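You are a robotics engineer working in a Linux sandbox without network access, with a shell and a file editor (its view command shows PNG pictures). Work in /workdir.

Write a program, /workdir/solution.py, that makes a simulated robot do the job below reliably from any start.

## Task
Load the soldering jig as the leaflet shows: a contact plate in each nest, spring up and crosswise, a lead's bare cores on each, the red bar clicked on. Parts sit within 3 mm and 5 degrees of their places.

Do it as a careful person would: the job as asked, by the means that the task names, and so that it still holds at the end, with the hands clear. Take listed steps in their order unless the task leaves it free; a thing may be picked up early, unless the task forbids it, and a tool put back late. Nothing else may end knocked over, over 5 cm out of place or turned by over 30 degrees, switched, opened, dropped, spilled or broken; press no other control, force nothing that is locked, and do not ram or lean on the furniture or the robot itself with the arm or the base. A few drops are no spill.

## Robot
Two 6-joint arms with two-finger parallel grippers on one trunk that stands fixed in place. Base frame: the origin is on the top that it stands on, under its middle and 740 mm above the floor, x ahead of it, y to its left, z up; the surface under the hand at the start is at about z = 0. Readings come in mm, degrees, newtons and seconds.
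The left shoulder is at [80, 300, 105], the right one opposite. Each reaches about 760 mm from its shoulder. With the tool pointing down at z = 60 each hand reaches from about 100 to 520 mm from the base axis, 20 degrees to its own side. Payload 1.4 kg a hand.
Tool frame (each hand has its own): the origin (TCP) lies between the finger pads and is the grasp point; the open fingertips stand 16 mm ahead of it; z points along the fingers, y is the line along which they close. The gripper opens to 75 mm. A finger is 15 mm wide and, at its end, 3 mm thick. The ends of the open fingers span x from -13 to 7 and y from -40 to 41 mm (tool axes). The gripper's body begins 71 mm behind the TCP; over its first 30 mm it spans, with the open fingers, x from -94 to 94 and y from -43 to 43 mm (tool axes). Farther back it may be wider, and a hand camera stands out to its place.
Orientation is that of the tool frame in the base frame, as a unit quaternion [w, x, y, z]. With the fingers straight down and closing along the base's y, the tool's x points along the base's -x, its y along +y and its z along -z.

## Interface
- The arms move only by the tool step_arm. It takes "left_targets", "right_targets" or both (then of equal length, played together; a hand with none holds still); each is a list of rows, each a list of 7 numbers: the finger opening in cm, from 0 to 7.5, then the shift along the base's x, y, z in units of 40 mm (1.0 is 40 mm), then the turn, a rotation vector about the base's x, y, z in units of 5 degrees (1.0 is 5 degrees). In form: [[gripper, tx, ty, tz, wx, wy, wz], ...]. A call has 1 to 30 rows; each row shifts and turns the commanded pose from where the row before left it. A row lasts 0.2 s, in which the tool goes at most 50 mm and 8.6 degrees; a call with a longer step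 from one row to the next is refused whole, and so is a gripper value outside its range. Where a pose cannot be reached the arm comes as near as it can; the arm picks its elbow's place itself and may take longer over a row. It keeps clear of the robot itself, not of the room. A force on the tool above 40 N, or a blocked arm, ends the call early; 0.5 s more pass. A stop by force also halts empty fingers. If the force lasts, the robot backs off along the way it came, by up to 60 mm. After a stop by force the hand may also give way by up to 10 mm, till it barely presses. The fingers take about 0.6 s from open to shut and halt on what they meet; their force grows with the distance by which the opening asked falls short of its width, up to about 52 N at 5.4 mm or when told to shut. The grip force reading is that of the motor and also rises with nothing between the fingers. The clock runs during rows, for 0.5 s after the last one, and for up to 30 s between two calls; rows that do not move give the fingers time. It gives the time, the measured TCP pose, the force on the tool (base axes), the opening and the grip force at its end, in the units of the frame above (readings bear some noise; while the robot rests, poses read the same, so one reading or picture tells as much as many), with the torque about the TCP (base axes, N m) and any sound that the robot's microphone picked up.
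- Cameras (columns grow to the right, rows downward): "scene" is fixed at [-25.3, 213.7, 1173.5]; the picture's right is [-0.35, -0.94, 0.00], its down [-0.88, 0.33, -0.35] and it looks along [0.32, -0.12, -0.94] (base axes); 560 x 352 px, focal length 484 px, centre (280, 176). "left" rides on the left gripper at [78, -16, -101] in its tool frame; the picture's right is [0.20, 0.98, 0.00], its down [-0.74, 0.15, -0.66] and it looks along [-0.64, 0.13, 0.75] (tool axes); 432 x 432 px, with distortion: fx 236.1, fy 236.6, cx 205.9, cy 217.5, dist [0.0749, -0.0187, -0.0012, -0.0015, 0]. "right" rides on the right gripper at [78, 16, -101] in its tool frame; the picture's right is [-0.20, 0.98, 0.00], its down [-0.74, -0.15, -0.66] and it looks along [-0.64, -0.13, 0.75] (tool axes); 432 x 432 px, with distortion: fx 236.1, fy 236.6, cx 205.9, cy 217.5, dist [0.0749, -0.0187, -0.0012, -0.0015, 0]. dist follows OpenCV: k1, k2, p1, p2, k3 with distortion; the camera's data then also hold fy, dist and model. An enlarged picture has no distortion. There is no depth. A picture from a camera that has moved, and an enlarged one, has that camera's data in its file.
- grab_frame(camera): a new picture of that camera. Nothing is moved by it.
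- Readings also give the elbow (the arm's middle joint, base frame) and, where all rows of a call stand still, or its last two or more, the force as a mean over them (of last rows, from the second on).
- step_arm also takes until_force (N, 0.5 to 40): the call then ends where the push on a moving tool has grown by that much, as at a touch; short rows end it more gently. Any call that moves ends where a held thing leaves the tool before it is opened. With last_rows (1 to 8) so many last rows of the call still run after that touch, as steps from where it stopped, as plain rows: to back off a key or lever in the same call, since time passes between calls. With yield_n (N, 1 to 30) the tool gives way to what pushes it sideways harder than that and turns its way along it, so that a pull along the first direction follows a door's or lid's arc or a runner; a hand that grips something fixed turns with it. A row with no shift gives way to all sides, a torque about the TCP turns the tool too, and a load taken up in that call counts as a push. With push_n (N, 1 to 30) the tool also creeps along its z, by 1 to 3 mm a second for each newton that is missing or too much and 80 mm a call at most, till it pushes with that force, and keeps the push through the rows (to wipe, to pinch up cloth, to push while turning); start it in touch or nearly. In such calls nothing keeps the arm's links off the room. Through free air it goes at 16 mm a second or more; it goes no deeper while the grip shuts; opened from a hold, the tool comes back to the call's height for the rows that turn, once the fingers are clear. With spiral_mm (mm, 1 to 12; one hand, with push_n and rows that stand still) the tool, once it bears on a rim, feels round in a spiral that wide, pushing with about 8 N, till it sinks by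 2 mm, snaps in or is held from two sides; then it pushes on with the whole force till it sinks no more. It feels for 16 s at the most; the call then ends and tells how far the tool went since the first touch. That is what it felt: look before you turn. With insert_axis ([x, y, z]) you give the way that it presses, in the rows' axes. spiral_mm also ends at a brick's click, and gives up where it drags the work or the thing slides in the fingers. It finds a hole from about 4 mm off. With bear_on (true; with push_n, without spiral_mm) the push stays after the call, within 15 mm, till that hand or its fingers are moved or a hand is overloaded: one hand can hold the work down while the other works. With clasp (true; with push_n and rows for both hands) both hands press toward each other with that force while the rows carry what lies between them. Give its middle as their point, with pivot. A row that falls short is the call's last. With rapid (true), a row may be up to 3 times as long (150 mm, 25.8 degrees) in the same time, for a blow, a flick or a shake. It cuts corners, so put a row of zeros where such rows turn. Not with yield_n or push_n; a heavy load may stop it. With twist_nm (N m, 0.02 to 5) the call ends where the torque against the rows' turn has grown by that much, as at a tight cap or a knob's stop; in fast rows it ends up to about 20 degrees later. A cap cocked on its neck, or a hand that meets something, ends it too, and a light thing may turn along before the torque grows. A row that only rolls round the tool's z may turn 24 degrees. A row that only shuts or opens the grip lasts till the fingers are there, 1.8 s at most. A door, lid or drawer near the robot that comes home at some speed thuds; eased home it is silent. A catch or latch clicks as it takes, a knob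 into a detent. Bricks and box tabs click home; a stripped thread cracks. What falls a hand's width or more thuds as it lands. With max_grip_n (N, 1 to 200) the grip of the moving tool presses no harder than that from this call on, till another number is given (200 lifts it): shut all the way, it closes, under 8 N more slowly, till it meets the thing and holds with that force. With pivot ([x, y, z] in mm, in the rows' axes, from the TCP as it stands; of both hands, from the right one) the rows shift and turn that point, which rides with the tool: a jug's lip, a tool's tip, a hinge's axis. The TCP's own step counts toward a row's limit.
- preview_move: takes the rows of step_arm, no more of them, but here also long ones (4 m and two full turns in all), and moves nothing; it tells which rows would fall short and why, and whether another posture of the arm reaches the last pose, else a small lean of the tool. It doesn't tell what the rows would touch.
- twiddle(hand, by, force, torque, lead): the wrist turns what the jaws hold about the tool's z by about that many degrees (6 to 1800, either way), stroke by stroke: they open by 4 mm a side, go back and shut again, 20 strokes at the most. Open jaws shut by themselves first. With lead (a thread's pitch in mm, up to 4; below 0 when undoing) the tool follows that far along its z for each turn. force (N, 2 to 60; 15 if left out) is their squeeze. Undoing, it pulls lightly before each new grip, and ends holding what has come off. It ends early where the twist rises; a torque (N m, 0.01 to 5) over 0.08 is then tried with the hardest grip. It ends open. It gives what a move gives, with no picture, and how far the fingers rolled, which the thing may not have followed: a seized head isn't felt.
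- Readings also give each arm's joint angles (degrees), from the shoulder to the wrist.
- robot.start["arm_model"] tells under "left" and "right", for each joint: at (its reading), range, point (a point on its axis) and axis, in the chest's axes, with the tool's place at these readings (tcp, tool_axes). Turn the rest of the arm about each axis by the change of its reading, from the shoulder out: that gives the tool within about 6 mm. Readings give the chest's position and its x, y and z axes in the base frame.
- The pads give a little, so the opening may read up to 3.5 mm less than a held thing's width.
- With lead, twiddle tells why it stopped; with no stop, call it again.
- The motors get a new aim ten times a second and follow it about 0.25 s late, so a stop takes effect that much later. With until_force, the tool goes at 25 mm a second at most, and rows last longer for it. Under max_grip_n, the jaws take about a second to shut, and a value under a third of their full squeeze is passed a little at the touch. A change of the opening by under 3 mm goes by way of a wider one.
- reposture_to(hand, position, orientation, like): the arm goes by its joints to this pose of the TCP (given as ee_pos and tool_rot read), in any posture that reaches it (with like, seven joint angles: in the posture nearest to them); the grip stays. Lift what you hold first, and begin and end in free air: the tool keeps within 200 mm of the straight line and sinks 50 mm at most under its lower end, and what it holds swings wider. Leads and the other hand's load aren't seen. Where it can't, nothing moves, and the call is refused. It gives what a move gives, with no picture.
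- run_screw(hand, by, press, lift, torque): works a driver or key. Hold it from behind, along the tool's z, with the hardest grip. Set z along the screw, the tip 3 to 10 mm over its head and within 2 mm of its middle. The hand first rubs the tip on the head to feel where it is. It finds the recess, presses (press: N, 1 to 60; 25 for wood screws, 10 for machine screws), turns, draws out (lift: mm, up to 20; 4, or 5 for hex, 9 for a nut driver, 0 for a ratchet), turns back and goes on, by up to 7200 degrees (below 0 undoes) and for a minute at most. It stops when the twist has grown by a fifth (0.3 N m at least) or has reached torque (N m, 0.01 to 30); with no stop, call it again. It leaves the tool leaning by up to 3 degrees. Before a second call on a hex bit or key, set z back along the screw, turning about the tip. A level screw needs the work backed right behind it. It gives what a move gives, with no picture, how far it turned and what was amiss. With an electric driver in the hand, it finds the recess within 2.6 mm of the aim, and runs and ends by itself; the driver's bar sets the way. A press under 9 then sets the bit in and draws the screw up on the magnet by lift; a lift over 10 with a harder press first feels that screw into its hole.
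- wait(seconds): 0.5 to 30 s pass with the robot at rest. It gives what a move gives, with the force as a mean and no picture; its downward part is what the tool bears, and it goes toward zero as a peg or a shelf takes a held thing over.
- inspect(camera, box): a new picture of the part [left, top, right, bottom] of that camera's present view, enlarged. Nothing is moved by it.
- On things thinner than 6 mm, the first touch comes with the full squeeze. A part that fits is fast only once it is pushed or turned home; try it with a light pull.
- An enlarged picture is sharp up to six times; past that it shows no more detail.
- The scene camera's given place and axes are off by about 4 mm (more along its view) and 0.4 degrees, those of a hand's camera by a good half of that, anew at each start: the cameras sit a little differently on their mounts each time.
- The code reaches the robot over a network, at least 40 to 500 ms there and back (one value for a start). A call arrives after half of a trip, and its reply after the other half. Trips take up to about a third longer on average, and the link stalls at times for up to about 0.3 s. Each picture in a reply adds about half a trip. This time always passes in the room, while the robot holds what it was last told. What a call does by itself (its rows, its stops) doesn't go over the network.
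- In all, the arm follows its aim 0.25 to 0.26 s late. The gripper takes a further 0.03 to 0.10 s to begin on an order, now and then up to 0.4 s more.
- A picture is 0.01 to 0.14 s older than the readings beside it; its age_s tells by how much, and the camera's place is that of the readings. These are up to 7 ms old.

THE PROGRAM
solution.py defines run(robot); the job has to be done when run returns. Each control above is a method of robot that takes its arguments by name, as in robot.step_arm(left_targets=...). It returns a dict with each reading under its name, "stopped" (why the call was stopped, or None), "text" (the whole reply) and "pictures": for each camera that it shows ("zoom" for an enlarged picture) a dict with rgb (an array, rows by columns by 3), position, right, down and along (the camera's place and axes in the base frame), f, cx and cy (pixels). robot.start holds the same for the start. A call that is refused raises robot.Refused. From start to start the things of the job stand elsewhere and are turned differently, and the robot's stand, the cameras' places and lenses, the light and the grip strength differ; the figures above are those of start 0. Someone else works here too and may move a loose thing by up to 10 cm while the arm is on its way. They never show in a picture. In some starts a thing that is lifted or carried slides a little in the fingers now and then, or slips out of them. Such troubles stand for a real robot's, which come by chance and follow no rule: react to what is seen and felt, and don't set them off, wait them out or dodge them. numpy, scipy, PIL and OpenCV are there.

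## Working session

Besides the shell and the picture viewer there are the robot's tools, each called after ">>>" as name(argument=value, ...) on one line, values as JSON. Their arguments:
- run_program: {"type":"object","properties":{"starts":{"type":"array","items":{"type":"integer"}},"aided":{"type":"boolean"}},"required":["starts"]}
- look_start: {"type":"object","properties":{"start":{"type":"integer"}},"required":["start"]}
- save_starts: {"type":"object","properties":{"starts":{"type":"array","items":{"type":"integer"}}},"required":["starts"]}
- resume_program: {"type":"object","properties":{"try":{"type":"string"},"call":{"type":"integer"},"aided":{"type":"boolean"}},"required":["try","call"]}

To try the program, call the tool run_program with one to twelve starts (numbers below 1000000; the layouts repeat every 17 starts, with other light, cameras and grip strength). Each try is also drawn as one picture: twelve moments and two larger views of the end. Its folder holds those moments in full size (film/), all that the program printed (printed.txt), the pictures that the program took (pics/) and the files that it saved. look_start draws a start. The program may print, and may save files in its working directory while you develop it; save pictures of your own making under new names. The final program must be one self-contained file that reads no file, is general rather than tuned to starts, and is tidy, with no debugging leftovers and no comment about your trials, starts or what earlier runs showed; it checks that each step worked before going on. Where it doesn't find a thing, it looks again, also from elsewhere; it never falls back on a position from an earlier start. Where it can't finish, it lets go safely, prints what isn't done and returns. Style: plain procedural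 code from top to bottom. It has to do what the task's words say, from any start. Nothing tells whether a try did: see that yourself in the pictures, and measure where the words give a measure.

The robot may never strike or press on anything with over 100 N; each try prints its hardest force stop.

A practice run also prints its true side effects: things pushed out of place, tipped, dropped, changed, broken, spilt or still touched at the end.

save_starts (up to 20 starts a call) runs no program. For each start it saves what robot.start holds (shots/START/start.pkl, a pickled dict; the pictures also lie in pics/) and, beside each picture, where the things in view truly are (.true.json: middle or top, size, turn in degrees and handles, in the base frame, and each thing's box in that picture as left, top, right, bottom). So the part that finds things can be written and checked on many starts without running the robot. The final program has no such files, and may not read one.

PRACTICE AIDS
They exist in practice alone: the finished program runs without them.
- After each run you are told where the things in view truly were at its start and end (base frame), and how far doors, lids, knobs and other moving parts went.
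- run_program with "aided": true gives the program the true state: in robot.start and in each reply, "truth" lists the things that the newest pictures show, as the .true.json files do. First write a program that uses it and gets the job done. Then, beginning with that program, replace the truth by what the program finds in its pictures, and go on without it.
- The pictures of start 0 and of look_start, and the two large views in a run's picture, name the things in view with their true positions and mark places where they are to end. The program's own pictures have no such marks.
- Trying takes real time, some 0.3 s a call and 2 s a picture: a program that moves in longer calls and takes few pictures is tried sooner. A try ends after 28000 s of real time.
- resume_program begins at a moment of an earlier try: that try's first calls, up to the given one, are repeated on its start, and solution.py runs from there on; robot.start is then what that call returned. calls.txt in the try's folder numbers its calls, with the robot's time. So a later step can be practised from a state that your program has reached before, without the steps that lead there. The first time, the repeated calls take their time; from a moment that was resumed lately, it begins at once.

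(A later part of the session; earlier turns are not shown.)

```bash
cd /workdir && cat src/p3_fit.py src/p4_shapes.py src/p5_move.py
```

```text
# ---------------------------------------------------------------------------------------------
# Fitting a known shape to pictures
#
# A shape is a function of the camera's place that lists the edges seen from there. A row holds
# a point, the edge's direction, and a mix of log colours that is higher on the edge's left.

BLUE, RED, COPPER, CRIMSON = np.array([(0, 0, 1), (1, 0, 0), (1, 0, -1), (1, -1, 0)])
ANY = np.zeros(3)


def line(start, end, spacing, colour):
    start, end = np.array(start, float), np.array(end, float)
    count = int(np.linalg.norm(end - start) / spacing) + 1
    points = start + (np.arange(count)[:, None] + 0.5) / count * (end - start)
    return np.hstack([points, np.tile(np.r_[unit(end - start), colour], (count, 1))])


def ring(centre, radius, count, colour):
    """A level circle, with the colour higher inside when seen from above."""
    angles = np.arange(count) * 2 * np.pi / count
    outward = np.c_[np.cos(angles), np.sin(angles), 0 * angles]
    return np.hstack([centre + radius * outward, np.cross((0, 0, 1), outward),
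                      np.tile(colour, (count, 1))])


def rectangle(x0, x1, y0, y1, z, spacing, colour):
    corners = [(x0, y0, z), (x1, y0, z), (x1, y1, z), (x0, y1, z)]
    return np.vstack([line(corners[k - 1], corners[k], spacing, colour) for k in range(4)])


def box_outline(eye, low, high, spacing, colour):
    """The outline of a box as seen from eye, with the colour higher inside."""
    ends = np.array([low, high], float)
    facing, edges = np.array([eye < ends[0], eye > ends[1]]), [np.zeros((0, 9))]
    for k, a, b in itertools.product(range(3), (0, 1), (0, 1)):
        i, j = (k + 1) % 3, (k + 2) % 3
        if facing[a, i] != facing[b, j]:
            corners = ends.copy()
            corners[:, i], corners[:, j] = ends[a, i], ends[b, j]
            inward = np.cross(corners[1] - corners[0], ends.mean(0) - corners[0])
            if inward @ (eye - corners[0]) < 0:
                corners = corners[::-1]
            edges.append(line(*corners, spacing, colour))
    return np.vstack(edges)


def rod_outline(eye, start, end, radius, spacing, colour):
    """The two sides of a round rod as seen from eye, with the colour higher inside."""
    start, end = np.array(start, float), np.array(end, float)
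    left = radius * unit(np.cross(eye - start, end - start))
    return np.vstack([line(start - left, end - left, spacing, colour),
                      line(end + left, start + left, spacing, colour)])


def unhidden(edges, eye, low, high):
    """The edges that a box does not hide from eye."""
    rays = eye - edges[:, :3] + 1e-9
    crossings = np.sort([(low - edges[:, :3]) / rays, (high - edges[:, :3]) / rays], axis=0)
    return edges[np.maximum(crossings[0].max(1), 0.003) > crossings[1].min(1)]


def behind_comb(points, eye):
    """Whether one of the jig's combs stands between each point and eye."""
    rays, hidden = eye - points + 1e-9, False
    for face in np.add.outer(COMB_X, (-5, 5)).flat:
        part = (face - points[..., 0]) / rays[..., 0]
        _, y, z = np.moveaxis(points + part[..., None] * rays, -1, 0)
        hidden = hidden | (part > 0) & (part < 1) & (abs(y) < 115) & (z < COMB_TOP - 1.5)
    return hidden


def log_colours(view, blur):
    """The picture's log colours, blurred by about so many pixels."""
    level = int(round(2 * np.log2(blur)))
    if level not in view.maps:
        view.maps[level] = cv2.GaussianBlur(np.log(view.rgb.astype(np.float32) + 12), (0, 0),
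                                            2 ** (level / 2))
    return view.maps[level]


def profiles(view, shape, T, spread, bins, grain):
    """Edge strength in bins across each visible edge, and how far a nudge of T moves the edge.
    A seventh kind of nudge is the swell by which light and blur make dark things seem thicker.

    The bins span the spread of the pose, but are no finer than grain (mm) or a pixel allows.
    """
    eye = view.pose[:3, 3]
    rows = shape(point_of(inverse(T), eye))
    points = carry(T, rows[:, :3])
    local = carry(inverse(view.pose), points)
    pixels = to_pixels(view, local)
    seen = (sample(view.free, pixels) > 0.99) & (local[:, 2] > 30) & ~behind_comb(points, eye)
    if seen.sum() < 4:
        return np.zeros((0, 2 * bins + 1)), np.zeros((0, 7))
    rows, points, local, pixels = rows[seen], points[seen], local[seen], pixels[seen]
    along = unit(project(view, points + 0.1 * rows[:, 3:6] @ T[:3, :3].T) - pixels + 1e-9)
    left = along[:, ::-1] * (1, -1)
    slope = np.c_[left, -(left * local[:, :2]).sum(1) / local[:, 2]] * view.f / local[:, 2:]
    slope = slope @ view.pose[:3, :3].T
    motion = np.hstack([slope, np.radians(np.cross(points - T[:3, 3], slope))])
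    reach = 2.5 * np.sqrt(np.percentile(((motion @ spread) * motion).sum(1), 75))
    width = max(0.8, reach / bins, grain * view.f / np.median(local[:, 2]))
    places = pixels[:, None] + left[:, None] * width * np.arange(-bins - 0.5, bins + 1)[:, None]
    steps = np.diff(sample(log_colours(view, width), places), axis=1)
    colour = rows[:, None, 6:]
    strength = np.where(colour.any(-1), (steps * colour).sum(-1), np.abs(steps).max(-1))
    free = sample(view.free, places) > 0.99
    swell = np.tanh(3 * steps.sum(1).mean(-1)) * np.hypot(0.4, 0.2 * view.f / local[:, 2])
    return strength * (free[:, 1:] & free[:, :-1]), np.c_[motion, swell] / width


def gather(views, *arguments):
    """The profiles of several views together."""
    return [np.vstack(part) for part in zip(*[profiles(view, *arguments) for view in views])]


def search(views, shape, T, spread, grain):
    """Coarse fit: draw poses about T and close in on those whose edges find most support."""
    bins = 24
    for blurs in ((2.5, 2, 1.5, 1), (2, 1.5, 1)):
        strength, motion = gather(views, shape, T, spread, bins, grain)
        if not len(strength):
            break
        mean = np.zeros(6)
        for blur in blurs:
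            support = gaussian_filter1d(np.clip(strength, 0, 0.12), blur, axis=1)
            support[:, [0, -1]] = 0.01
            draws = RANDOM.multivariate_normal(mean, spread, 1200)
            hits = np.clip(np.rint(draws @ motion[:, :6].T).astype(int) + bins, 0, 2 * bins)
            best = draws[np.argsort(-support[np.arange(len(support)), hits].sum(1))[:36]]
            mean, spread = best.mean(0), 1.3 * np.cov(best.T)
        T, spread = nudged(T, mean), 1.5 * spread
    return T


def refine(views, shape, T, spread, grain, expected=None):
    """Fine fit from T, held near the expected pose by its spread.

    Gives the pose, what the pictures tell of it (an inverse covariance), the count of edges
    in view, and the share of them that were found.
    """
    expected, bins = T if expected is None else expected, 4
    stiffness = block_diag(np.linalg.inv(spread), 1)
    for coarse in (2.5, 1.6, 1, 1):
        strength, motion = gather(views, shape, T, 0 * spread, bins, grain * coarse)
        before, middle, after = strength[:, :-2], strength[:, 1:-1], strength[:, 2:]
        peaks = (middle > before) & (middle >= after) & (middle > 0.025)
        worth = peaks * np.clip(middle, 0, 0.3) * np.exp(-(np.arange(1 - bins, bins) / 3.5) ** 2)
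        pick = np.arange(len(worth)), worth.argmax(1)
        bend = np.minimum(before - 2 * middle + after, -1e-6)[pick]
        offsets = pick[1] + 1 - bins + 0.5 * (before - after)[pick] / bend
        found = peaks[pick]
        offsets, drift, change = offsets * found, np.r_[difference(T, expected), 0], np.zeros(7)
        for tolerance in (1.5, 1, 0.7, 0.7, 0.7):
            weights = found / (1 + ((offsets - motion @ change) / tolerance) ** 2) ** 2
            told = motion.T @ (motion * weights[:, None])
            pull = motion.T @ (weights * offsets) - stiffness @ drift
            change = np.linalg.solve(told + stiffness, pull)
        T = nudged(T, change[:6])
    return SimpleNamespace(pose=T, told=told[:6, :6], edges=len(weights),
                           share=weights.sum() / max(len(weights), 1))


def fit(views, shape, T, spread, grain, tries=1):
    """The best of the fine fits from T itself and from some coarse fits."""
    starts = [T] + [search(views, shape, T, spread, grain) for _ in range(tries)]
    return max((refine(views, shape, start, spread, grain, T) for start in starts), key=merit)


def best_guess(views, shape, guesses, spread, grain, keep=4):
    """The best fine fit from among many guesses at the pose."""
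    def support(T):
        strength = gather(views, shape, T, 0 * spread, 1, 2.5 * grain)[0]
        return (np.clip(strength.max(1), 0, 0.15) - 0.03).sum() / (len(strength) + 1) ** 0.5

    starts = sorted(guesses, key=support)[-keep:]
    return max((refine(views, shape, start, spread, grain) for start in starts), key=merit)


def merit(result):
    return (result.share - 0.15) * result.edges ** 0.5


def spread_of(shift, turn, axes=np.eye(4)):
    """Covariance of a pose from the sizes of its errors along and about the axes of a pose."""
    sizes = block_diag(axes[:3, :3] * shift, axes[:3, :3] * turn)
    return sizes @ sizes.T


# ---------------------------------------------------------------------------------------------
# Shapes

def comb_teeth():
    """Corners x0, x1, y0, y1 of the tops of the combs' teeth."""
    ends = [-115] + [lane + side for lane in LANES for side in (-6.5, 6.5)] + [115]
    return [(x - 5, x + 5, y0, y1) for x in COMB_X for y0, y1 in zip(ends[::2], ends[1::2])]


JIG_EDGES = np.vstack(
    [rectangle(RAIL_X - 2, RAIL_X + 2, -118, 118, RAIL_TOP, 8, BLUE)]
    + [rectangle(*tooth, COMB_TOP, 5, BLUE) for tooth in comb_teeth()]
    + [ring((NEST_X, lane, NEST_TOP), NEST_RADIUS, 24, BLUE) for lane in LANES]
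    + [ring((POST_X, y, POST_TOP), 9, 16, BLUE) for y in (-POST_Y, POST_Y)])


def jig_shape(eye):
    base = box_outline(eye, (-BASE_HALF[0], -BASE_HALF[1], 0.5), (*BASE_HALF, BASE_TOP), 8, -BLUE)
    return np.vstack([base, JIG_EDGES])


def fingertip_shape(eye):
    """Outline of the ends of the wide open fingers, in the tool frame."""
    edges = []
    for side in (-1, 1):
        corners = ([(front, thick, z) for z, _, front, thick in FINGER[2::-1]]
                   + [(FINGER[0, 2], 0, TIP_Z)] + [(back, 0, z) for z, back, _, _ in FINGER[:3]])
        corners = (np.array(corners) + (0, WIDE_OPEN / 2 + 0.4, 0)) * (1, side, 1)
        edges += [line(a, b, np.linalg.norm(b - a) / 7.5, -side * RED)
                  for a, b in zip(corners, corners[1:])]
    return np.vstack(edges)


# A plate: the origin is under its disc, the spring stands along y, its foot points to -x.
DISC_RADIUS, DISC_TOP = 13.45, 2.7
SPRING_X = -3.0
CROSSBAR = np.array([(SPRING_X - 0.4, -14.15, 10.5), (SPRING_X + 0.4, 14.15, 13.9)])
STEM = np.array([(SPRING_X - 0.4, -2.6, 3.3), (SPRING_X + 0.4, 2.6, 10.5)])
NOTCHES = np.array([180, 102, 19, -52, -126])
RIVETS = ((-8.5, 0), (1.2, 8.45), (6.7, 5.2), (4.9, -7), (-4.65, -7.1))


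def disc_shape(eye, notched=False):
    """The outline of a plate's black disc."""
    edges = ring((0, 0, 0), DISC_RADIUS, 60, -RED)
    if notched:
        apart = np.abs(wrapped(bearing_of(edges)[:, None] - NOTCHES)).min(1)
        edges[apart < 4, :2] *= 0.87
        edges = edges[(apart < 4) | (apart > 13)]
    from_below = eye[2] < DISC_TOP / 2
    wall_seen = ((eye - edges[:, :3])[:, :2] * edges[:, :2]).sum(1) > 0
    edges[:, 2] = np.where(wall_seen == from_below, DISC_TOP - 0.1, 0.1)
    edges[:, 3:6] *= -1 if from_below else 1
    return edges


def plate_shape(eye):
    spring = np.vstack([box_outline(eye, *CROSSBAR, 2.5, ANY)]
                       + [line((SPRING_X, y, 4.5), (SPRING_X, y, 9), 2, ANY) for y in STEM[:, 1]])
    if eye[2] < DISC_TOP / 2:
        spring = unhidden(spring, eye, (-12, -12, 0), (12, 12, DISC_TOP))
        return np.vstack([disc_shape(eye, True), spring]
                         + [ring((x, y, 0), 2.25, 8, -COPPER) for x, y in RIVETS])
    face = np.vstack([disc_shape(eye, True), line((-4, -2.6, 3.25), (-10, -2.6, 3.25), 1.5, -BLUE),
                      line((-10, 2.6, 3.25), (-4, 2.6, 3.25), 1.5, -BLUE)]
                     + [ring((x, y, 3.3), 2.15, 8, COPPER) for x, y in RIVETS])
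    return np.vstack([spring, unhidden(unhidden(face, eye, *CROSSBAR), eye, *STEM)])


# A lead: the origin is the middle of its grommet, x runs to the bare cores, the red one at +y.
CABLE_RADIUS, CORE_RADIUS, SHEATH_END, CORES_END = 2.8, 0.95, 166.9, 204.0
GROMMET = np.array([(-6.1, 2.7), (-4.3, 5.7), (-1.3, 6.35), (-1.29, 4.75), (1.6, 4.75), (1.61, 6.4),
                    (4.1, 6.15), (4.11, 3.8), (8.9, 3.3)])     # x and radius
CORES = np.array([                                             # red and green, rear and front
    [[(-8, 2.3, -0.65), (-16, 5.3, -1.7)], [(180, 2.4, -0.4), (CORES_END, 4.7, -0.4)]],
    [[(-8, -2.1, -0.3), (-18, -5.4, -1.4)], [(180, -2.4, -0.4), (CORES_END, -4.7, -0.4)]]])


def grommet_outline(eye):
    """The grommet's outline, which is that of all its cross sections seen at a slant."""
    slant = max(abs(eye[0]) / np.hypot(eye[1], eye[2]), 0.02)
    sections, x = np.arange(GROMMET[0, 0], GROMMET[-1, 0], 0.1), np.arange(-10, 8.5, 0.1)
    squares = np.interp(sections, *GROMMET.T) ** 2 - ((x[:, None] - sections) / slant) ** 2
    curve = np.c_[x, np.sqrt(squares.max(1).clip(0))]
    curve = curve[curve[:, 1] > 1]
    length = np.r_[0, np.linalg.norm(np.diff(curve, axis=0), axis=1).cumsum()]
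    stations = np.arange(2.5, length[-1], 1.1) + np.c_[-0.2, 0, 0.2].T
    before, points, after = np.dstack([np.interp(stations, length, column) for column in curve.T])
    colours, edges = np.tile(-RED, (len(points), 1)), []
    for side in (-1, 1):
        plane = [(1, 0, 0), side * unit(np.cross(eye, (1, 0, 0)))]
        edges.append(np.c_[points @ plane, -side * unit(after - before) @ plane, colours])
    return np.vstack(edges)


def lead_shape(eye):
    edges = [grommet_outline(eye),
             rod_outline(eye, (11, 0, 0), (SHEATH_END - 2, 0, 0), CABLE_RADIUS, 5, -RED)]
    for (rear, front), colour in zip(CORES, (CRIMSON, -CRIMSON)):
        edges += [rod_outline(eye, *rear, CORE_RADIUS, 1.8, colour),
                  rod_outline(eye, *front, CORE_RADIUS, 3, colour)]
    for x, y, forward, colour in ((SHEATH_END, 1.9, -1, CRIMSON), (SHEATH_END, -1.9, -1, -CRIMSON),
                                  (CORES_END, 0, 1, -RED), (CORES_END, -4.7, 1, -CRIMSON)):
        across = forward * 0.6 * unit(np.cross(eye - (x, y, 0), (1, 0, 0)))
        edges.append(line((x, y, 0) - across, (x, y, 0) + across, 0.5, colour))
    return np.vstack(edges)


# The bar: the origin is under its middle, x runs along it.
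BEAM = np.array([(-146, -10.9, 0), (146, 10.9, 9.9)])
HANDLE = np.array([(-29.4, -7, 9.9), (29.4, 7, 27.6)])


def bar_shape(eye):
    beam = np.vstack([box_outline(eye, *BEAM, 6, CRIMSON)]
                     + [ring((x, 0, BEAM[1, 2]), 3.8, 12, -RED) for x in (-POST_Y, POST_Y)])
    return np.vstack([unhidden(beam, eye, *HANDLE), box_outline(eye, *HANDLE, 2.5, ANY)])


# ---------------------------------------------------------------------------------------------
# Keeping clear

# Points on the underside of the hand's body and its camera, in the tool frame.
BODY = np.array([(x, y, z) for y in (-50, -25, 0, 25, 50) for z in (-71, -101)
                 for x in np.linspace(-94, 8, 6)]
                + [(x, y, z) for y in (-37, -12, 12, 37)
                   for x, z in ((94, -87), (62, -115), (110, -105), (35, -120))])

# Routes to choose from, the plainest first. For their five numbers at each end, see arched.
PLAIN_ARCHES = ((0, 0), (0, 4), (0, 8), (0.25, 6), (0, 14), (0.5, 10), (0.3, 20), (1, 8), (1, 22))
ARCHES = np.vstack([
    [[(*arch, ahead, 0, 0)] * 2 for ahead in (0, 0.15, 0.3, 0.5) for arch in PLAIN_ARCHES],
    RANDOM.uniform((-0.5, 3, -0.6, -0.4, -0.6), (1.4, 24, 0.5, 1, 1.3), (150, 2, 5)),
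]).clip(0, (1, 24, 1, 1, 1))


def map_points(height, cell=CELL):
    """The points of a level map of the table, rows along x and columns along y."""
    x, y = np.meshgrid(*[np.arange(low, high, cell) for low, high in MAP_RANGE], indexing="ij")
    return np.stack([x, y, np.full(x.shape, float(height))], -1).astype(np.float32)


def map_cells(points):
    """Row and column of the map's cells under some points."""
    return tuple(np.rint((points[..., k] - low) / CELL).clip(0, (high - low) / CELL - 1).astype(int)
                 for k, (low, high) in enumerate(MAP_RANGE))


def widened(heights, margin):
    size = 2 * int(round(margin / CELL)) + 1
    return cv2.dilate(heights, cv2.getStructuringElement(cv2.MORPH_ELLIPSE, (size, size)))


def fixed_heights():
    """Height map of the jig and of what must be left alone: leaflet, stock and walls."""
    x, y, heights = map_points(0).transpose(2, 0, 1)
    parts = [((abs(x) < BASE_HALF[0]) & (abs(y) < BASE_HALF[1]), BASE_TOP),
             ((abs(x - RAIL_X) < 3) & (abs(y) < 119), RAIL_TOP),
             (np.hypot(x - POST_X, abs(y) - POST_Y) < 10, POST_TOP),
             (np.hypot(x - POST_X, abs(y) - POST_Y) < 4, PIN_TOP),
             ((x > 160) & (abs(y) < 235), np.minimum(10 + 2 * (x - 160), 275)),
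             (x > 215, 90), ((x > 345) | (y > 685), 2000)]
    parts += [((abs(x - comb) < 6) & (abs(y) < 119), COMB_TOP) for comb in COMB_X]
    parts += [(np.hypot(x - NEST_X, y - lane) < NEST_RADIUS, NEST_TOP) for lane in LANES]
    for inside, top in parts:
        heights = np.maximum(heights, inside * top)
    return heights.astype(np.float32)


def loose_heights(job, without=None):
    """Height map of the boards and of the parts that lie about."""
    heights = np.zeros_like(job.fixed)
    for thing in job.things:
        if thing is not without:
            points = carry(thing.pose, thing.kind.points)
            np.maximum.at(heights, map_cells(points), points[:, 2])
    return np.maximum(widened(heights, 3), job.boards)


def obstacles(job, without=None):
    """The height maps against which the fingers, the hand's body and the arm are checked."""
    loose = loose_heights(job, without)
    everything = np.maximum(job.fixed, loose)
    return SimpleNamespace(fixed=job.fixed, loose=loose, everything=everything,
                           close=widened(everything, 4), near=widened(everything, 12), far=job.far)


def finger_points(opening):
    """Points all over both fingers, in the tool frame."""
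    levels = np.array([16, 12, 8, 4, 0, -7, -15, -25, -36, -48, -60])
    sections = zip(*[np.interp(-levels, -FINGER[:, 0], column) for column in FINGER.T])
    return np.array([(x, side * (opening / 2 + y), z) for z, back, front, thick in sections
                     for x in np.linspace(back, front, 4) for y in (0, thick) for side in (-1, 1)])


def height_over(heights, points):
    """The least height of the points, along their last axis, over a height map."""
    return (points[..., 2] - heights[map_cells(points)]).min(-1)


def shoulders(arm):
    """Where the arm's own shoulder and the other one stand."""
    return carry(arm.base, arm.points[0] * [(1, 1, 1), (1, -1, 1)])


def gaps_round(arm, q, room, points):
    """The room that the wrist and some points of the hand have left at joint angles: over the
    things on the table, and beside the robot's two shoulders and the post between them."""
    T, _, joints = true_chain(arm, q)
    wrist = np.concatenate([joints[..., 3:5, :], carry(T, [(-44, 0, -130)])], -2)
    points, post = carry(T, points), carry(arm.base, [(20, 0, 0)])
    own, other = shoulders(arm)
    over = np.minimum(height_over(room.near, points), height_over(room.far, wrist) - 40)
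    beside = [level_distance(part, centre).min(-1) - margin for part, centre, margin in
              ((points, own, 72), (points, other, 110), (points, post, 67), (wrist, post, 100))]
    return np.array([over, np.min(beside, axis=0)])


def hand_points(arm):
    """Points all over the hand and what it holds, in the tool frame."""
    held = [carry(arm.grip, arm.held.kind.hull)] if arm.held else []
    return np.vstack([BODY, finger_points(arm.opening)[::3]] + held)


def clearance(arm, q, room):
    return gaps_round(arm, q, room, hand_points(arm)).min(0)


def arched(start, goal, ends):
    """Corners of routes between two sets of joint angles. For each end of a route, ends tells how
    far the arm folds and lifts there, then how far it swings toward straight ahead, and which part
    of the way its shoulder and its wrist turn."""
    fold, lift, ahead, swing, roll = np.moveaxis(ends[..., None], -2, 0)
    q, joint = np.array([start, goal]), np.eye(6)
    aloft = q + fold * (TUCKED - q) * (0, 1, 1, 1, 1, 0) - lift * joint[1]
    turned = aloft + (q[::-1] - q) * (swing * joint[0] + roll * joint[5])
    turned *= 1 - ahead * joint[0]
    corners = start, aloft[:, 0], turned[:, 0], turned[:, 1], aloft[:, 1], goal
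    return np.stack(np.broadcast_arrays(*corners), 1)


def rate_routes(arm, routes, room):
    """By how much each route falls short of a comfortable gap, as a negative number; infinite
    if it is not safe. Near its ends a route may be as tight as the ends themselves are."""
    legs = np.abs(np.diff(routes, axis=1) * (1, 1, 1, 1, 1, 0.5)).max((0, 2))
    dense = np.concatenate([np.linspace(routes[:, k], routes[:, k + 1], int(leg / 3.5) + 2, axis=1)
                            for k, leg in enumerate(legs)], 1)
    gaps = gaps_round(arm, dense, room, hand_points(arm)).clip(-40)
    places = true_chain(arm, dense)[0][..., :3, 3]
    wanted = np.minimum(*[gaps[..., [end]] + np.linalg.norm(places - places[:, [end]], axis=-1) / 4
                          for end in (0, -1)])
    over, beside = (gaps - np.minimum(wanted, np.reshape((25, 5), (2, 1, 1)))).min(-1)
    safe = (gaps[0] > np.minimum(wanted[0] - 6, 10)).all(1) & (beside > -18)
    safe &= spare(arm, routes[:, 1:-1]).min(1) > 0
    return np.where(safe, np.minimum(over, beside).clip(max=-2), -np.inf)


def find_route(arm, goal, room):
    """The corners of a low route to joint angles that stays clear, or None if there is none."""
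    routes, ratings = arched(arm.q, goal, ARCHES), []
    while len(ratings) < len(routes) and max(ratings, default=-np.inf) < -12:
        ratings += list(rate_routes(arm, routes[len(ratings):][:9], room))
    route = routes[np.argmax(ratings)]
    corners = [q for last, q in zip(route, route[1:-1]) if np.abs(q - last).max() > 0.1]
    return corners + [goal] if max(ratings) > -np.inf else None


def travel(job, arm, goal):
    """Go to joint angles by a clear route. Returns whether the arm got there."""
    route = find_route(arm, goal, obstacles(job, arm.held))
    if route is None:
        note("NO ROUTE", arm.side, arm.q, goal, bool(arm.held))
        return False
    arm.fix, arm.trim, arm.settlings = np.eye(4), np.array([0, -0.2, 0, 0, 0, 0]), 0
    return send(arm, leading(arm, route) + [goal])


def park(job, arm):
    """Draw the hand in and turn the arm outward, clear of the work."""
    outward = 50 * arm.outward * np.sign(arm.axes[0, 2])
    goal = TUCKED + (outward, 0, 0, 0, 0, 0)
    for _ in range(3):
        if np.abs(arm.q - goal).max() > 5:
            travel(job, arm, goal)


def take_turn(job, arm):
    """Make way for one arm: only one is over the work at a time."""
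    for other in job.arms:
        if other is not arm:
            park(job, other)
```

```bash
cd /workdir && cat src/p6_find.py src/p7_parts.py
```

```text
# ---------------------------------------------------------------------------------------------
# Finding the jig, and correcting the arms by it

def features(view):
    """How black, how bright red and how brown each pixel of a view is, from 0 to 1."""
    if "features" not in view.maps:
        colours = log_colours(view, 1)
        warmth = colours[..., 0] - colours[..., 1]
        warmth -= min(np.percentile(warmth[view.free > 0], 10), 0.15)
        hollow = cv2.morphologyEx(colours[..., 0], cv2.MORPH_BLACKHAT, np.ones((61, 61)))
        black = np.clip(2 * hollow - 0.8, 0, 1) * np.clip(1.4 - 4 * warmth, 0, 1)
        layers = np.dstack([black, 4 * warmth - 2.4, 2.5 * warmth]).clip(0, 1)
        view.maps = {"features": np.rint(255 * layers).astype(np.uint8)}
    return view.maps["features"] / np.float32(255)


def from_above(views, height, cell=CELL):
    """Maps of the three features at one height, as means over the views, and their weight."""
    points = map_points(height, cell)
    total, weight = np.zeros_like(points), np.zeros_like(points[..., :1])
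    for view in views:
        eye = view.pose[:3, 3].astype(np.float32)
        near = np.ix_(abs(points[:, 0, 0] - eye[0]) < 1.6 * eye[2],
                      abs(points[0, :, 1] - eye[1]) < 1.6 * eye[2])
        local = (points[near] - eye) @ view.pose[:3, :3].astype(np.float32)
        if local.size:
            pixels = to_pixels(view, local)
            steepness = (eye[2] - height) ** 2 / (local ** 2).sum(-1)
            worth = (sample(view.free, pixels) * (local[..., 2] > 30) * steepness ** 2)[..., None]
            total[near] += worth * sample(features(view), pixels)
            weight[near] += worth
    return (*np.moveaxis(total / (weight + 2e-3), -1, 0), weight[..., 0])


def rough_jig(views):
    """Score and pose of the big brown base, in the frame that the views are placed in."""
    cell = 5.0
    _, _, brown, weight = from_above(views, BASE_TOP, cell)
    brown = (brown - 0.42) * np.minimum(weight * 20, 1)
    offsets = cell * np.stack(np.mgrid[-48:49, -48:49], -1)
    options = []
    for yaw in range(-24, 25, 4):
        outside = (np.abs(offsets @ pose(turn=(0, 0, yaw))[:2, :2]) - BASE_HALF).max(-1)
        template = np.select([outside < -30, outside < 0, outside < 25], [0.3, 1.0, -1.0], 0.0)
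        template /= template.clip(0).sum()
        score = cv2.filter2D(brown, -1, template, borderType=cv2.BORDER_CONSTANT)
        place = map_points(0, cell)[np.unravel_index(score.argmax(), score.shape)]
        options.append((score.max(), pose(place, (0, 0, yaw))))
    return max(options, key=lambda option: option[0])


def jig_as_seen(arm, view, errors):
    """The nudge by which the jig would seem displaced in a view, were these the arm's errors."""
    truly = true_chain(arm, np.tile(view.q, (len(errors), 1)), view.slack, errors)[0]
    return difference(view.pose @ inverse(truly @ arm.camera), np.eye(4))


def sensitivity(arm, view):
    """How the jig seems displaced in a view: now, and for each unit of each error's size."""
    trials = arm.errors + np.vstack([np.zeros(len(ERROR_SIZE)), 0.1 * np.diag(ERROR_SIZE)])
    seen = jig_as_seen(arm, view, trials)
    return seen[0], (seen[1:] - seen[0]).T / 0.1


def wobble(view, shift, turn):
    """Spread of the jig's seeming pose that comes of a small unknown shift and turn of the hand."""
    lever = np.eye(6)
    lever[:3, 3:] = np.radians(np.cross(np.eye(3), view.pose[:3, 3] + 100 * view.pose[:3, 2]))
    return lever @ spread_of(shift, turn) @ lever.T


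def learn_errors(arm):
    """Fit the arm's errors to all its sightings of the jig."""
    for _ in range(3):
        normal, pull = np.eye(len(ERROR_SIZE)), (ERROR_MEAN - arm.errors) / ERROR_SIZE
        for view, doubt in arm.sightings:
            miss, slope = sensitivity(arm, view)
            trust = np.linalg.inv(doubt)
            trust /= 1 + miss @ trust @ miss / 60 * (len(arm.sightings) > 4)
            normal += slope.T @ trust @ slope
            pull -= slope.T @ trust @ miss
        arm.doubt = np.linalg.inv(normal)
        arm.errors = arm.errors + ERROR_SIZE * (arm.doubt @ pull)


def find_jig(view):
    """Fit the jig in a view, searching as widely as the arm's errors are in doubt."""
    arm = view.arm
    place_view(view)
    slope = sensitivity(arm, view)[1]
    spread = slope @ arm.doubt @ slope.T + wobble(view, 1.0, 0.2)
    return fit([view], jig_shape, np.eye(4), spread, 0.4, tries=2 if arm.sightings else 5)


def learn_from(views):
    """Learn an arm's errors from its views of the jig, the clearest first."""
    arm, views = views[0].arm, list(views)
    while views:
        results = [find_jig(view) for view in views[:1 if len(arm.sightings) > 1 else None]]
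        best = np.argmax([merit(result) for result in results])
        view, result = views.pop(best), results[best]
        view.maps.clear()
        note("  jig", arm.side, result.share, result.edges, difference(result.pose, np.eye(4)))
        if result.edges >= 100 and result.share > 0.3:
            view.pose = inverse(result.pose) @ view.pose
            doubt = np.linalg.inv(result.told / 2 + 1e-3 * np.eye(6)) + wobble(view, 0.4, 0.06)
            arm.sightings.append((altered(view), doubt))
            learn_errors(arm)


def align(arm):
    """Correct the hand's pose where it stands by a picture of the jig."""
    view = look(arm)
    result = fit([view], jig_shape, np.eye(4), wobble(view, 1.5, 0.25), 0.4)
    if result.edges >= 40 and result.share > 0.35:
        arm.fix = inverse(result.pose) @ arm.fix
    note("    align", point_of(result.pose, tool_pose(arm)[:3, 3]) - tool_pose(arm)[:3, 3], result.share, result.edges)


def in_sight(arm, T, points):
    """How many of the points the camera would show clear of the fingers, from tool poses."""
    x, y, z = np.moveaxis(carry(inverse(T @ arm.camera), points), -1, 0)
    return ((abs(x) < 0.8 * z) & (y > -0.8 * z) & (y < 0.25 * z) & (z < 420)
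            & ((y < -0.15 * z) | (abs(x) > 0.25 * z))).sum(-1)


def swing_pose(arm, bearing, radius, height, pitch=0.0, turn=0.0):
    """Tool pose by its bearing (outward of straight ahead) and distance from the shoulder."""
    angle = np.radians(bearing * arm.outward)
    point = arm.points[0] * (1, 1, 0) + (radius * np.cos(angle), radius * np.sin(angle), height)
    return arm.base @ hand_pose(point, bearing * arm.outward + turn, pitch)


def find_fingertips(arm):
    """Correct the camera's place on the hand by where it shows the open fingers, against the
    clearest of a few backgrounds."""
    best, camera = 0.25, arm.camera
    for bearing in (0, 45, 20):
        send(arm, [solve(arm, swing_pose(arm, bearing, 225, 135))[0]], WIDE_OPEN)
        view = look(arm, point_of(tool_pose(arm), (0, 0, 5)), 2.2)
        view.free[:] = 1
        result = fit([view], fingertip_shape, tool_pose(arm), spread_of(3, 0.15), 0.3, tries=5)
        if result.share > best:
            best, camera = result.share, inverse(result.pose) @ view.pose
    arm.camera = camera
    note("fingers", arm.side, best, difference(arm.camera, arm.mount))


def first_look(job):
    """Look round with the hands drawn in. Finds the fingertips and, roughly, the jig."""
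    for arm in job.arms:
        find_fingertips(arm)
    for pitch, radius, height in ((0, 225, 135), (20, 300, 160)):
        for arm in job.arms:
            for bearing in (-58, -20, 18, 55):
                send(arm, [solve(arm, swing_pose(arm, bearing, radius, height, pitch))[0]], 0)
                job.views.append(look(arm))
        score, jig = rough_jig(job.views)
        if score > 0.12:
            for arm in job.arms:
                arm.base = inverse(jig) @ arm.base
            return True
    return False


def calibrate(job, arm):
    """Learn an arm's errors by looking at the jig from varied postures. Returns whether it was
    seen often enough."""
    take_turn(job, arm)
    count = 1500
    points = RANDOM.uniform((-230, -300, 95), (90, 300, 150), (count, 3))
    poses = (pose(points, np.outer(RANDOM.uniform(-150, 150, count), (0, 0, 1)))
             @ pose(turn=np.outer(180 - RANDOM.uniform(-25, 30, count), (0, 1, 0)))
             @ pose(turn=np.outer(RANDOM.uniform(-15, 15, count), (1, 0, 0))))
    q, usable = solve(arm, poses)
    usable &= clearance(arm, q, obstacles(job)) > 45
    shown = usable * in_sight(arm, poses, JIG_EDGES[:, :3])
    options = q[np.argsort(-shown)[:max(12, min(120, (shown > 190).sum()))]]
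    goal, views = options[0], []
    for _ in range(7):
        travel(job, arm, goal)
        views.append(look(arm))
        apart = (options[:, None] - [view.q for view in views]) * (1, 1, 1, 1, 1, 0.4)
        goal = options[np.linalg.norm(apart, axis=-1).min(1).argmax()]
    learn_from(views)
    job.views += views
    for view in job.views:
        place_view(view)
    return len(arm.sightings) >= 5


def survey(job, offset=0.0):
    """Photograph the table within reach of both arms; offset varies the viewpoints."""
    views = []
    for arm in job.arms:
        take_turn(job, arm)
        set_fingers(arm, 0)
        room = obstacles(job)
        for radius, height, pitch, bearings in ((215, 135, 0, (60, 20, -20, -58)),
                                                (345, 125, 0, (-66, -40, -14, 12, 38, 64)),
                                                (440, 125, 20, (46, 20, -6, -30, -54))):
            for bearing in bearings:
                hand = swing_pose(arm, bearing + offset * 12, radius + abs(offset) * 15, height,
                                  pitch, offset * 25)
                q, usable = solve(arm, hand)
                if usable and clearance(arm, q, room) > 25 and travel(job, arm, q):
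                    views.append(look(arm))
    return views


def new_job(robot):
    """The arms, the parts found so far, the maps of the table and what has been heard."""
    sounds, fixed = [], fixed_heights()
    return SimpleNamespace(
        arms=[new_arm(robot, side, sounds) for side in ("left", "right")], things=[], views=[],
        fixed=fixed, far=widened(fixed, 46), boards=0 * fixed, unseen=None, sounds=sounds)


def set_up(job):
    """Find the jig and correct both arms by it. Returns whether that worked."""
    return first_look(job) and all(calibrate(job, arm) or calibrate(job, arm) for arm in job.arms)


# ---------------------------------------------------------------------------------------------
# Finding the parts

def match(maps, template, yaws):
    """Best score of a template at each cell, over maps by height and yaws, with height and yaw."""
    size = map_points(0).shape[:2]
    offsets = CELL * np.dstack(np.meshgrid(*[fft.fftfreq(n, 1 / n) for n in size], indexing="ij"))
    spectra = {height: fft.rfft2(image) for height, image in maps.items()}
    best = np.zeros((3,) + size, np.float32)
    for yaw in yaws:
        kernel = template(*np.abs(offsets @ pose(turn=(0, 0, yaw))[:2, :2]).transpose(2, 0, 1))
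        kernel = kernel / np.where(kernel > 0, (kernel > 0).sum(), (kernel < 0).sum())
        pattern = fft.rfft2(kernel.astype(np.float32))
        for height, spectrum in spectra.items():
            score = fft.irfft2(spectrum * pattern, size)
            better = score > best[0]
            best[0][better], best[1][better], best[2][better] = score[better], height, yaw
    return best


def blot(image, points, margin):
    """Set a map to zero round some points."""
    for row, column in zip(*map_cells(points)):
        cv2.circle(image, (int(column), int(row)), int(margin / CELL), 0, -1)


def on_table(job, points):
    """Whether points lie well over the table."""
    ahead = carry(inverse(job.arms[0].base), points)[..., 0]
    return (points[..., 1] > TABLE_EDGE + 35) & (ahead > 125)


def spot_parts(job, views):
    """List the loose parts that the views seem to show, and map the boards.

    A part's place is the number of the place on the jig that it is in, or None. seen_by is the
    arm that has last seen exactly how it lies.
    """
    job.things = [thing for thing in job.things if thing.place is not None]
    layers = {height: from_above(views, height) for height in (4, 12, 20, 28)}
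    allowed = (widened(job.fixed, 8) < 60) & on_table(job, map_points(0))
    black = {height: layer[0] * allowed for height, layer in layers.items()}
    red = {12: layers[12][1] * allowed}
    for kind, maps in ((BAR, red), (LEAD, black), (PLATE, black)):
        missing = kind.count - sum(thing.kind is kind for thing in job.things)
        if not missing:
            continue
        for thing in job.things:
            for image in maps.values():
                blot(image, carry(thing.pose, thing.kind.points), 7)
        score, heights, yaws = match(maps, kind.template, kind.yaws)
        for count in range(kind.count + 2):
            cell = np.unravel_index(score.argmax(), score.shape)
            if score[cell] < (0.2 if count < missing else 0.45):
                break
            T = pose(map_points(heights[cell])[cell], (0, 0, yaws[cell])) @ pose(-kind.middle)
            job.things.append(SimpleNamespace(kind=kind, pose=T, place=None, seen_by=None,
                                              score=score[cell], failures=0))
            blot(score, carry(T, kind.points), 12)
    _, red, brown, weight = layers[20]
    wood = ((brown > 0.4) & (red < 0.3) & (widened(job.fixed, 8) == 0)).astype(np.uint8)
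    job.boards = np.float32(BOARD_TOP) * cv2.morphologyEx(wood, cv2.MORPH_OPEN, np.ones((5, 5)))
    job.unseen = weight < 0.05


def darkest_spot(view, point):
    """The point moved sideways onto the nearest dark patch of a plate's size."""
    eye = view.pose[:3, 3]
    distance = np.linalg.norm(point - eye)
    scale = view.f / distance
    red = log_colours(view, 2)[..., 0]
    red = np.where(view.free, red, np.median(red))
    dark = cv2.GaussianBlur(red, (0, 0), 16 * scale) - cv2.GaussianBlur(red, (0, 0), 6 * scale)
    pixels = np.dstack(np.mgrid[:PICTURE, :PICTURE][::-1])
    dark *= np.exp(-((pixels - project(view, [point])) ** 2).sum(-1) / (30 * scale) ** 2)
    pixel = pixels[np.unravel_index(dark.argmax(), dark.shape)]
    return eye + distance * unit(view.pose[:3, :3] @ np.r_[(pixel - view.centre) / view.f, 1])


def in_depth(view, point, size):
    """Spread of a pose along the camera's line of sight to a point."""
    ray = np.r_[size * unit(point - view.pose[:3, 3]), 0, 0, 0]
    return np.outer(ray, ray)


def locate_plate(views, T):
    """A plate's pose, however it lies: first its disc, then which way that faces and is turned."""
    view = views[-1]
    middle, results = darkest_spot(view, point_of(T, PLATE.middle)), []
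    tipped = [(yaw, 35) for yaw in range(0, 360, 60)] + [(yaw, 85) for yaw in range(0, 180, 30)]
    for leans in ([(0, 0)], tipped):
        discs = []
        for yaw, tilt in leans:
            start = rolled(pose(middle, (0, 0, yaw)), tilt) @ pose(-PLATE.middle)
            spread = spread_of(2, (10, 10, 0.1) if tilt else 0.5, start) + in_depth(view, middle, 8)
            discs.append(fit([view], disc_shape, start, spread, 0.3, 2))
        spread = spread_of(2, 6) + in_depth(view, middle, 4)
        for disc, turn in itertools.product(sorted(discs, key=merit)[-3:], (0, 180)):
            centred = disc.pose @ pose(PLATE.middle)
            sight_line = unit(centred[:3, 3] - view.pose[:3, 3])
            centred = nudged(centred, np.r_[0, 0, 0, turn * sight_line])
            guesses = [rolled(centred, flip) @ pose(-PLATE.middle, (0, 0, spin))
                       for flip in (0, 180) for spin in range(0, 360, 10)]
            results.append(best_guess([view], plate_shape, guesses, spread, 0.22))
        if results[0].share > 0.7:
            break
    return max(results, key=merit)


def cable_shape(eye):
    """The plain part of a lead's cable, about its middle."""
    return rod_outline(eye, (-65, 0, 0), (65, 0, 0), CABLE_RADIUS, 4, -RED)


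def core_contrast(views, T):
    """How much redder the views are along a lead's red core than along its green one."""
    points = carry(T, np.linspace(CORES[..., 0, :], CORES[..., 1, :], 7, axis=2).reshape(2, -1, 3))
    contrasts = []
    for view in views:
        pixels = project(view, points)
        red, green = sample(log_colours(view, 1), pixels) @ CRIMSON
        seen = (sample(view.free, pixels) > 0.99) & ~behind_comb(points, view.pose[:3, 3])
        contrasts += list((red - green)[seen.all(0)])
    return sum(contrasts) / max(len(contrasts), 8)


def locate_lead(views, T):
    """A lead's pose: first the line of its cable, then which end is which, then its roll.
    A dark line counts for little unless it ends in coloured cores."""
    T = T @ pose(LEAD.middle)
    T = pose(T[:3, 3], (0, 0, yaw_of(T)))
    T = fit(views, cable_shape, T, spread_of((0.1, 4, 6), (0.1, 4, 2), T), 0.4, 4).pose
    spread = spread_of((2, 1, 2), (0.4, 1, 0.5), T)
    guesses = [T @ pose((shift, 0, 0), (0, 0, turn)) @ pose(-LEAD.middle)
               for shift in np.arange(-36, 37, 2.5) for turn in (0, 180)]
    T = best_guess(views, lead_shape, guesses, spread, 0.35, 8).pose
    result = fit(views, lead_shape, T, spread, 0.3, 2)
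    if core_contrast(views, result.pose) < 0.4:
        T = max(rolled(result.pose, np.arange(0, 360, 30)), key=lambda T: core_contrast(views, T))
        result = fit(views, lead_shape, T, spread, 0.3, 2)
    result.share *= np.clip(0.5 + 1.2 * core_contrast(views, result.pose), 0.5, 1.6)
    return result


def locate_bar(views, T):
    """The bar's pose: first the line that it lies on, then where along that."""
    first = fit(views, bar_shape, T, spread_of((7, 4, 4), (1.5, 2, 1.5), T), 0.35, 4)
    guesses = first.pose @ pose(np.outer(np.arange(-75, 76, 3), (1, 0, 0)))
    T = best_guess(views, bar_shape, guesses, spread_of((2, 1, 2), (1, 1, 0.5), T), 0.35).pose
    return max(first, fit(views, bar_shape, T, spread_of(3, 1, T), 0.35, 2), key=merit)
```

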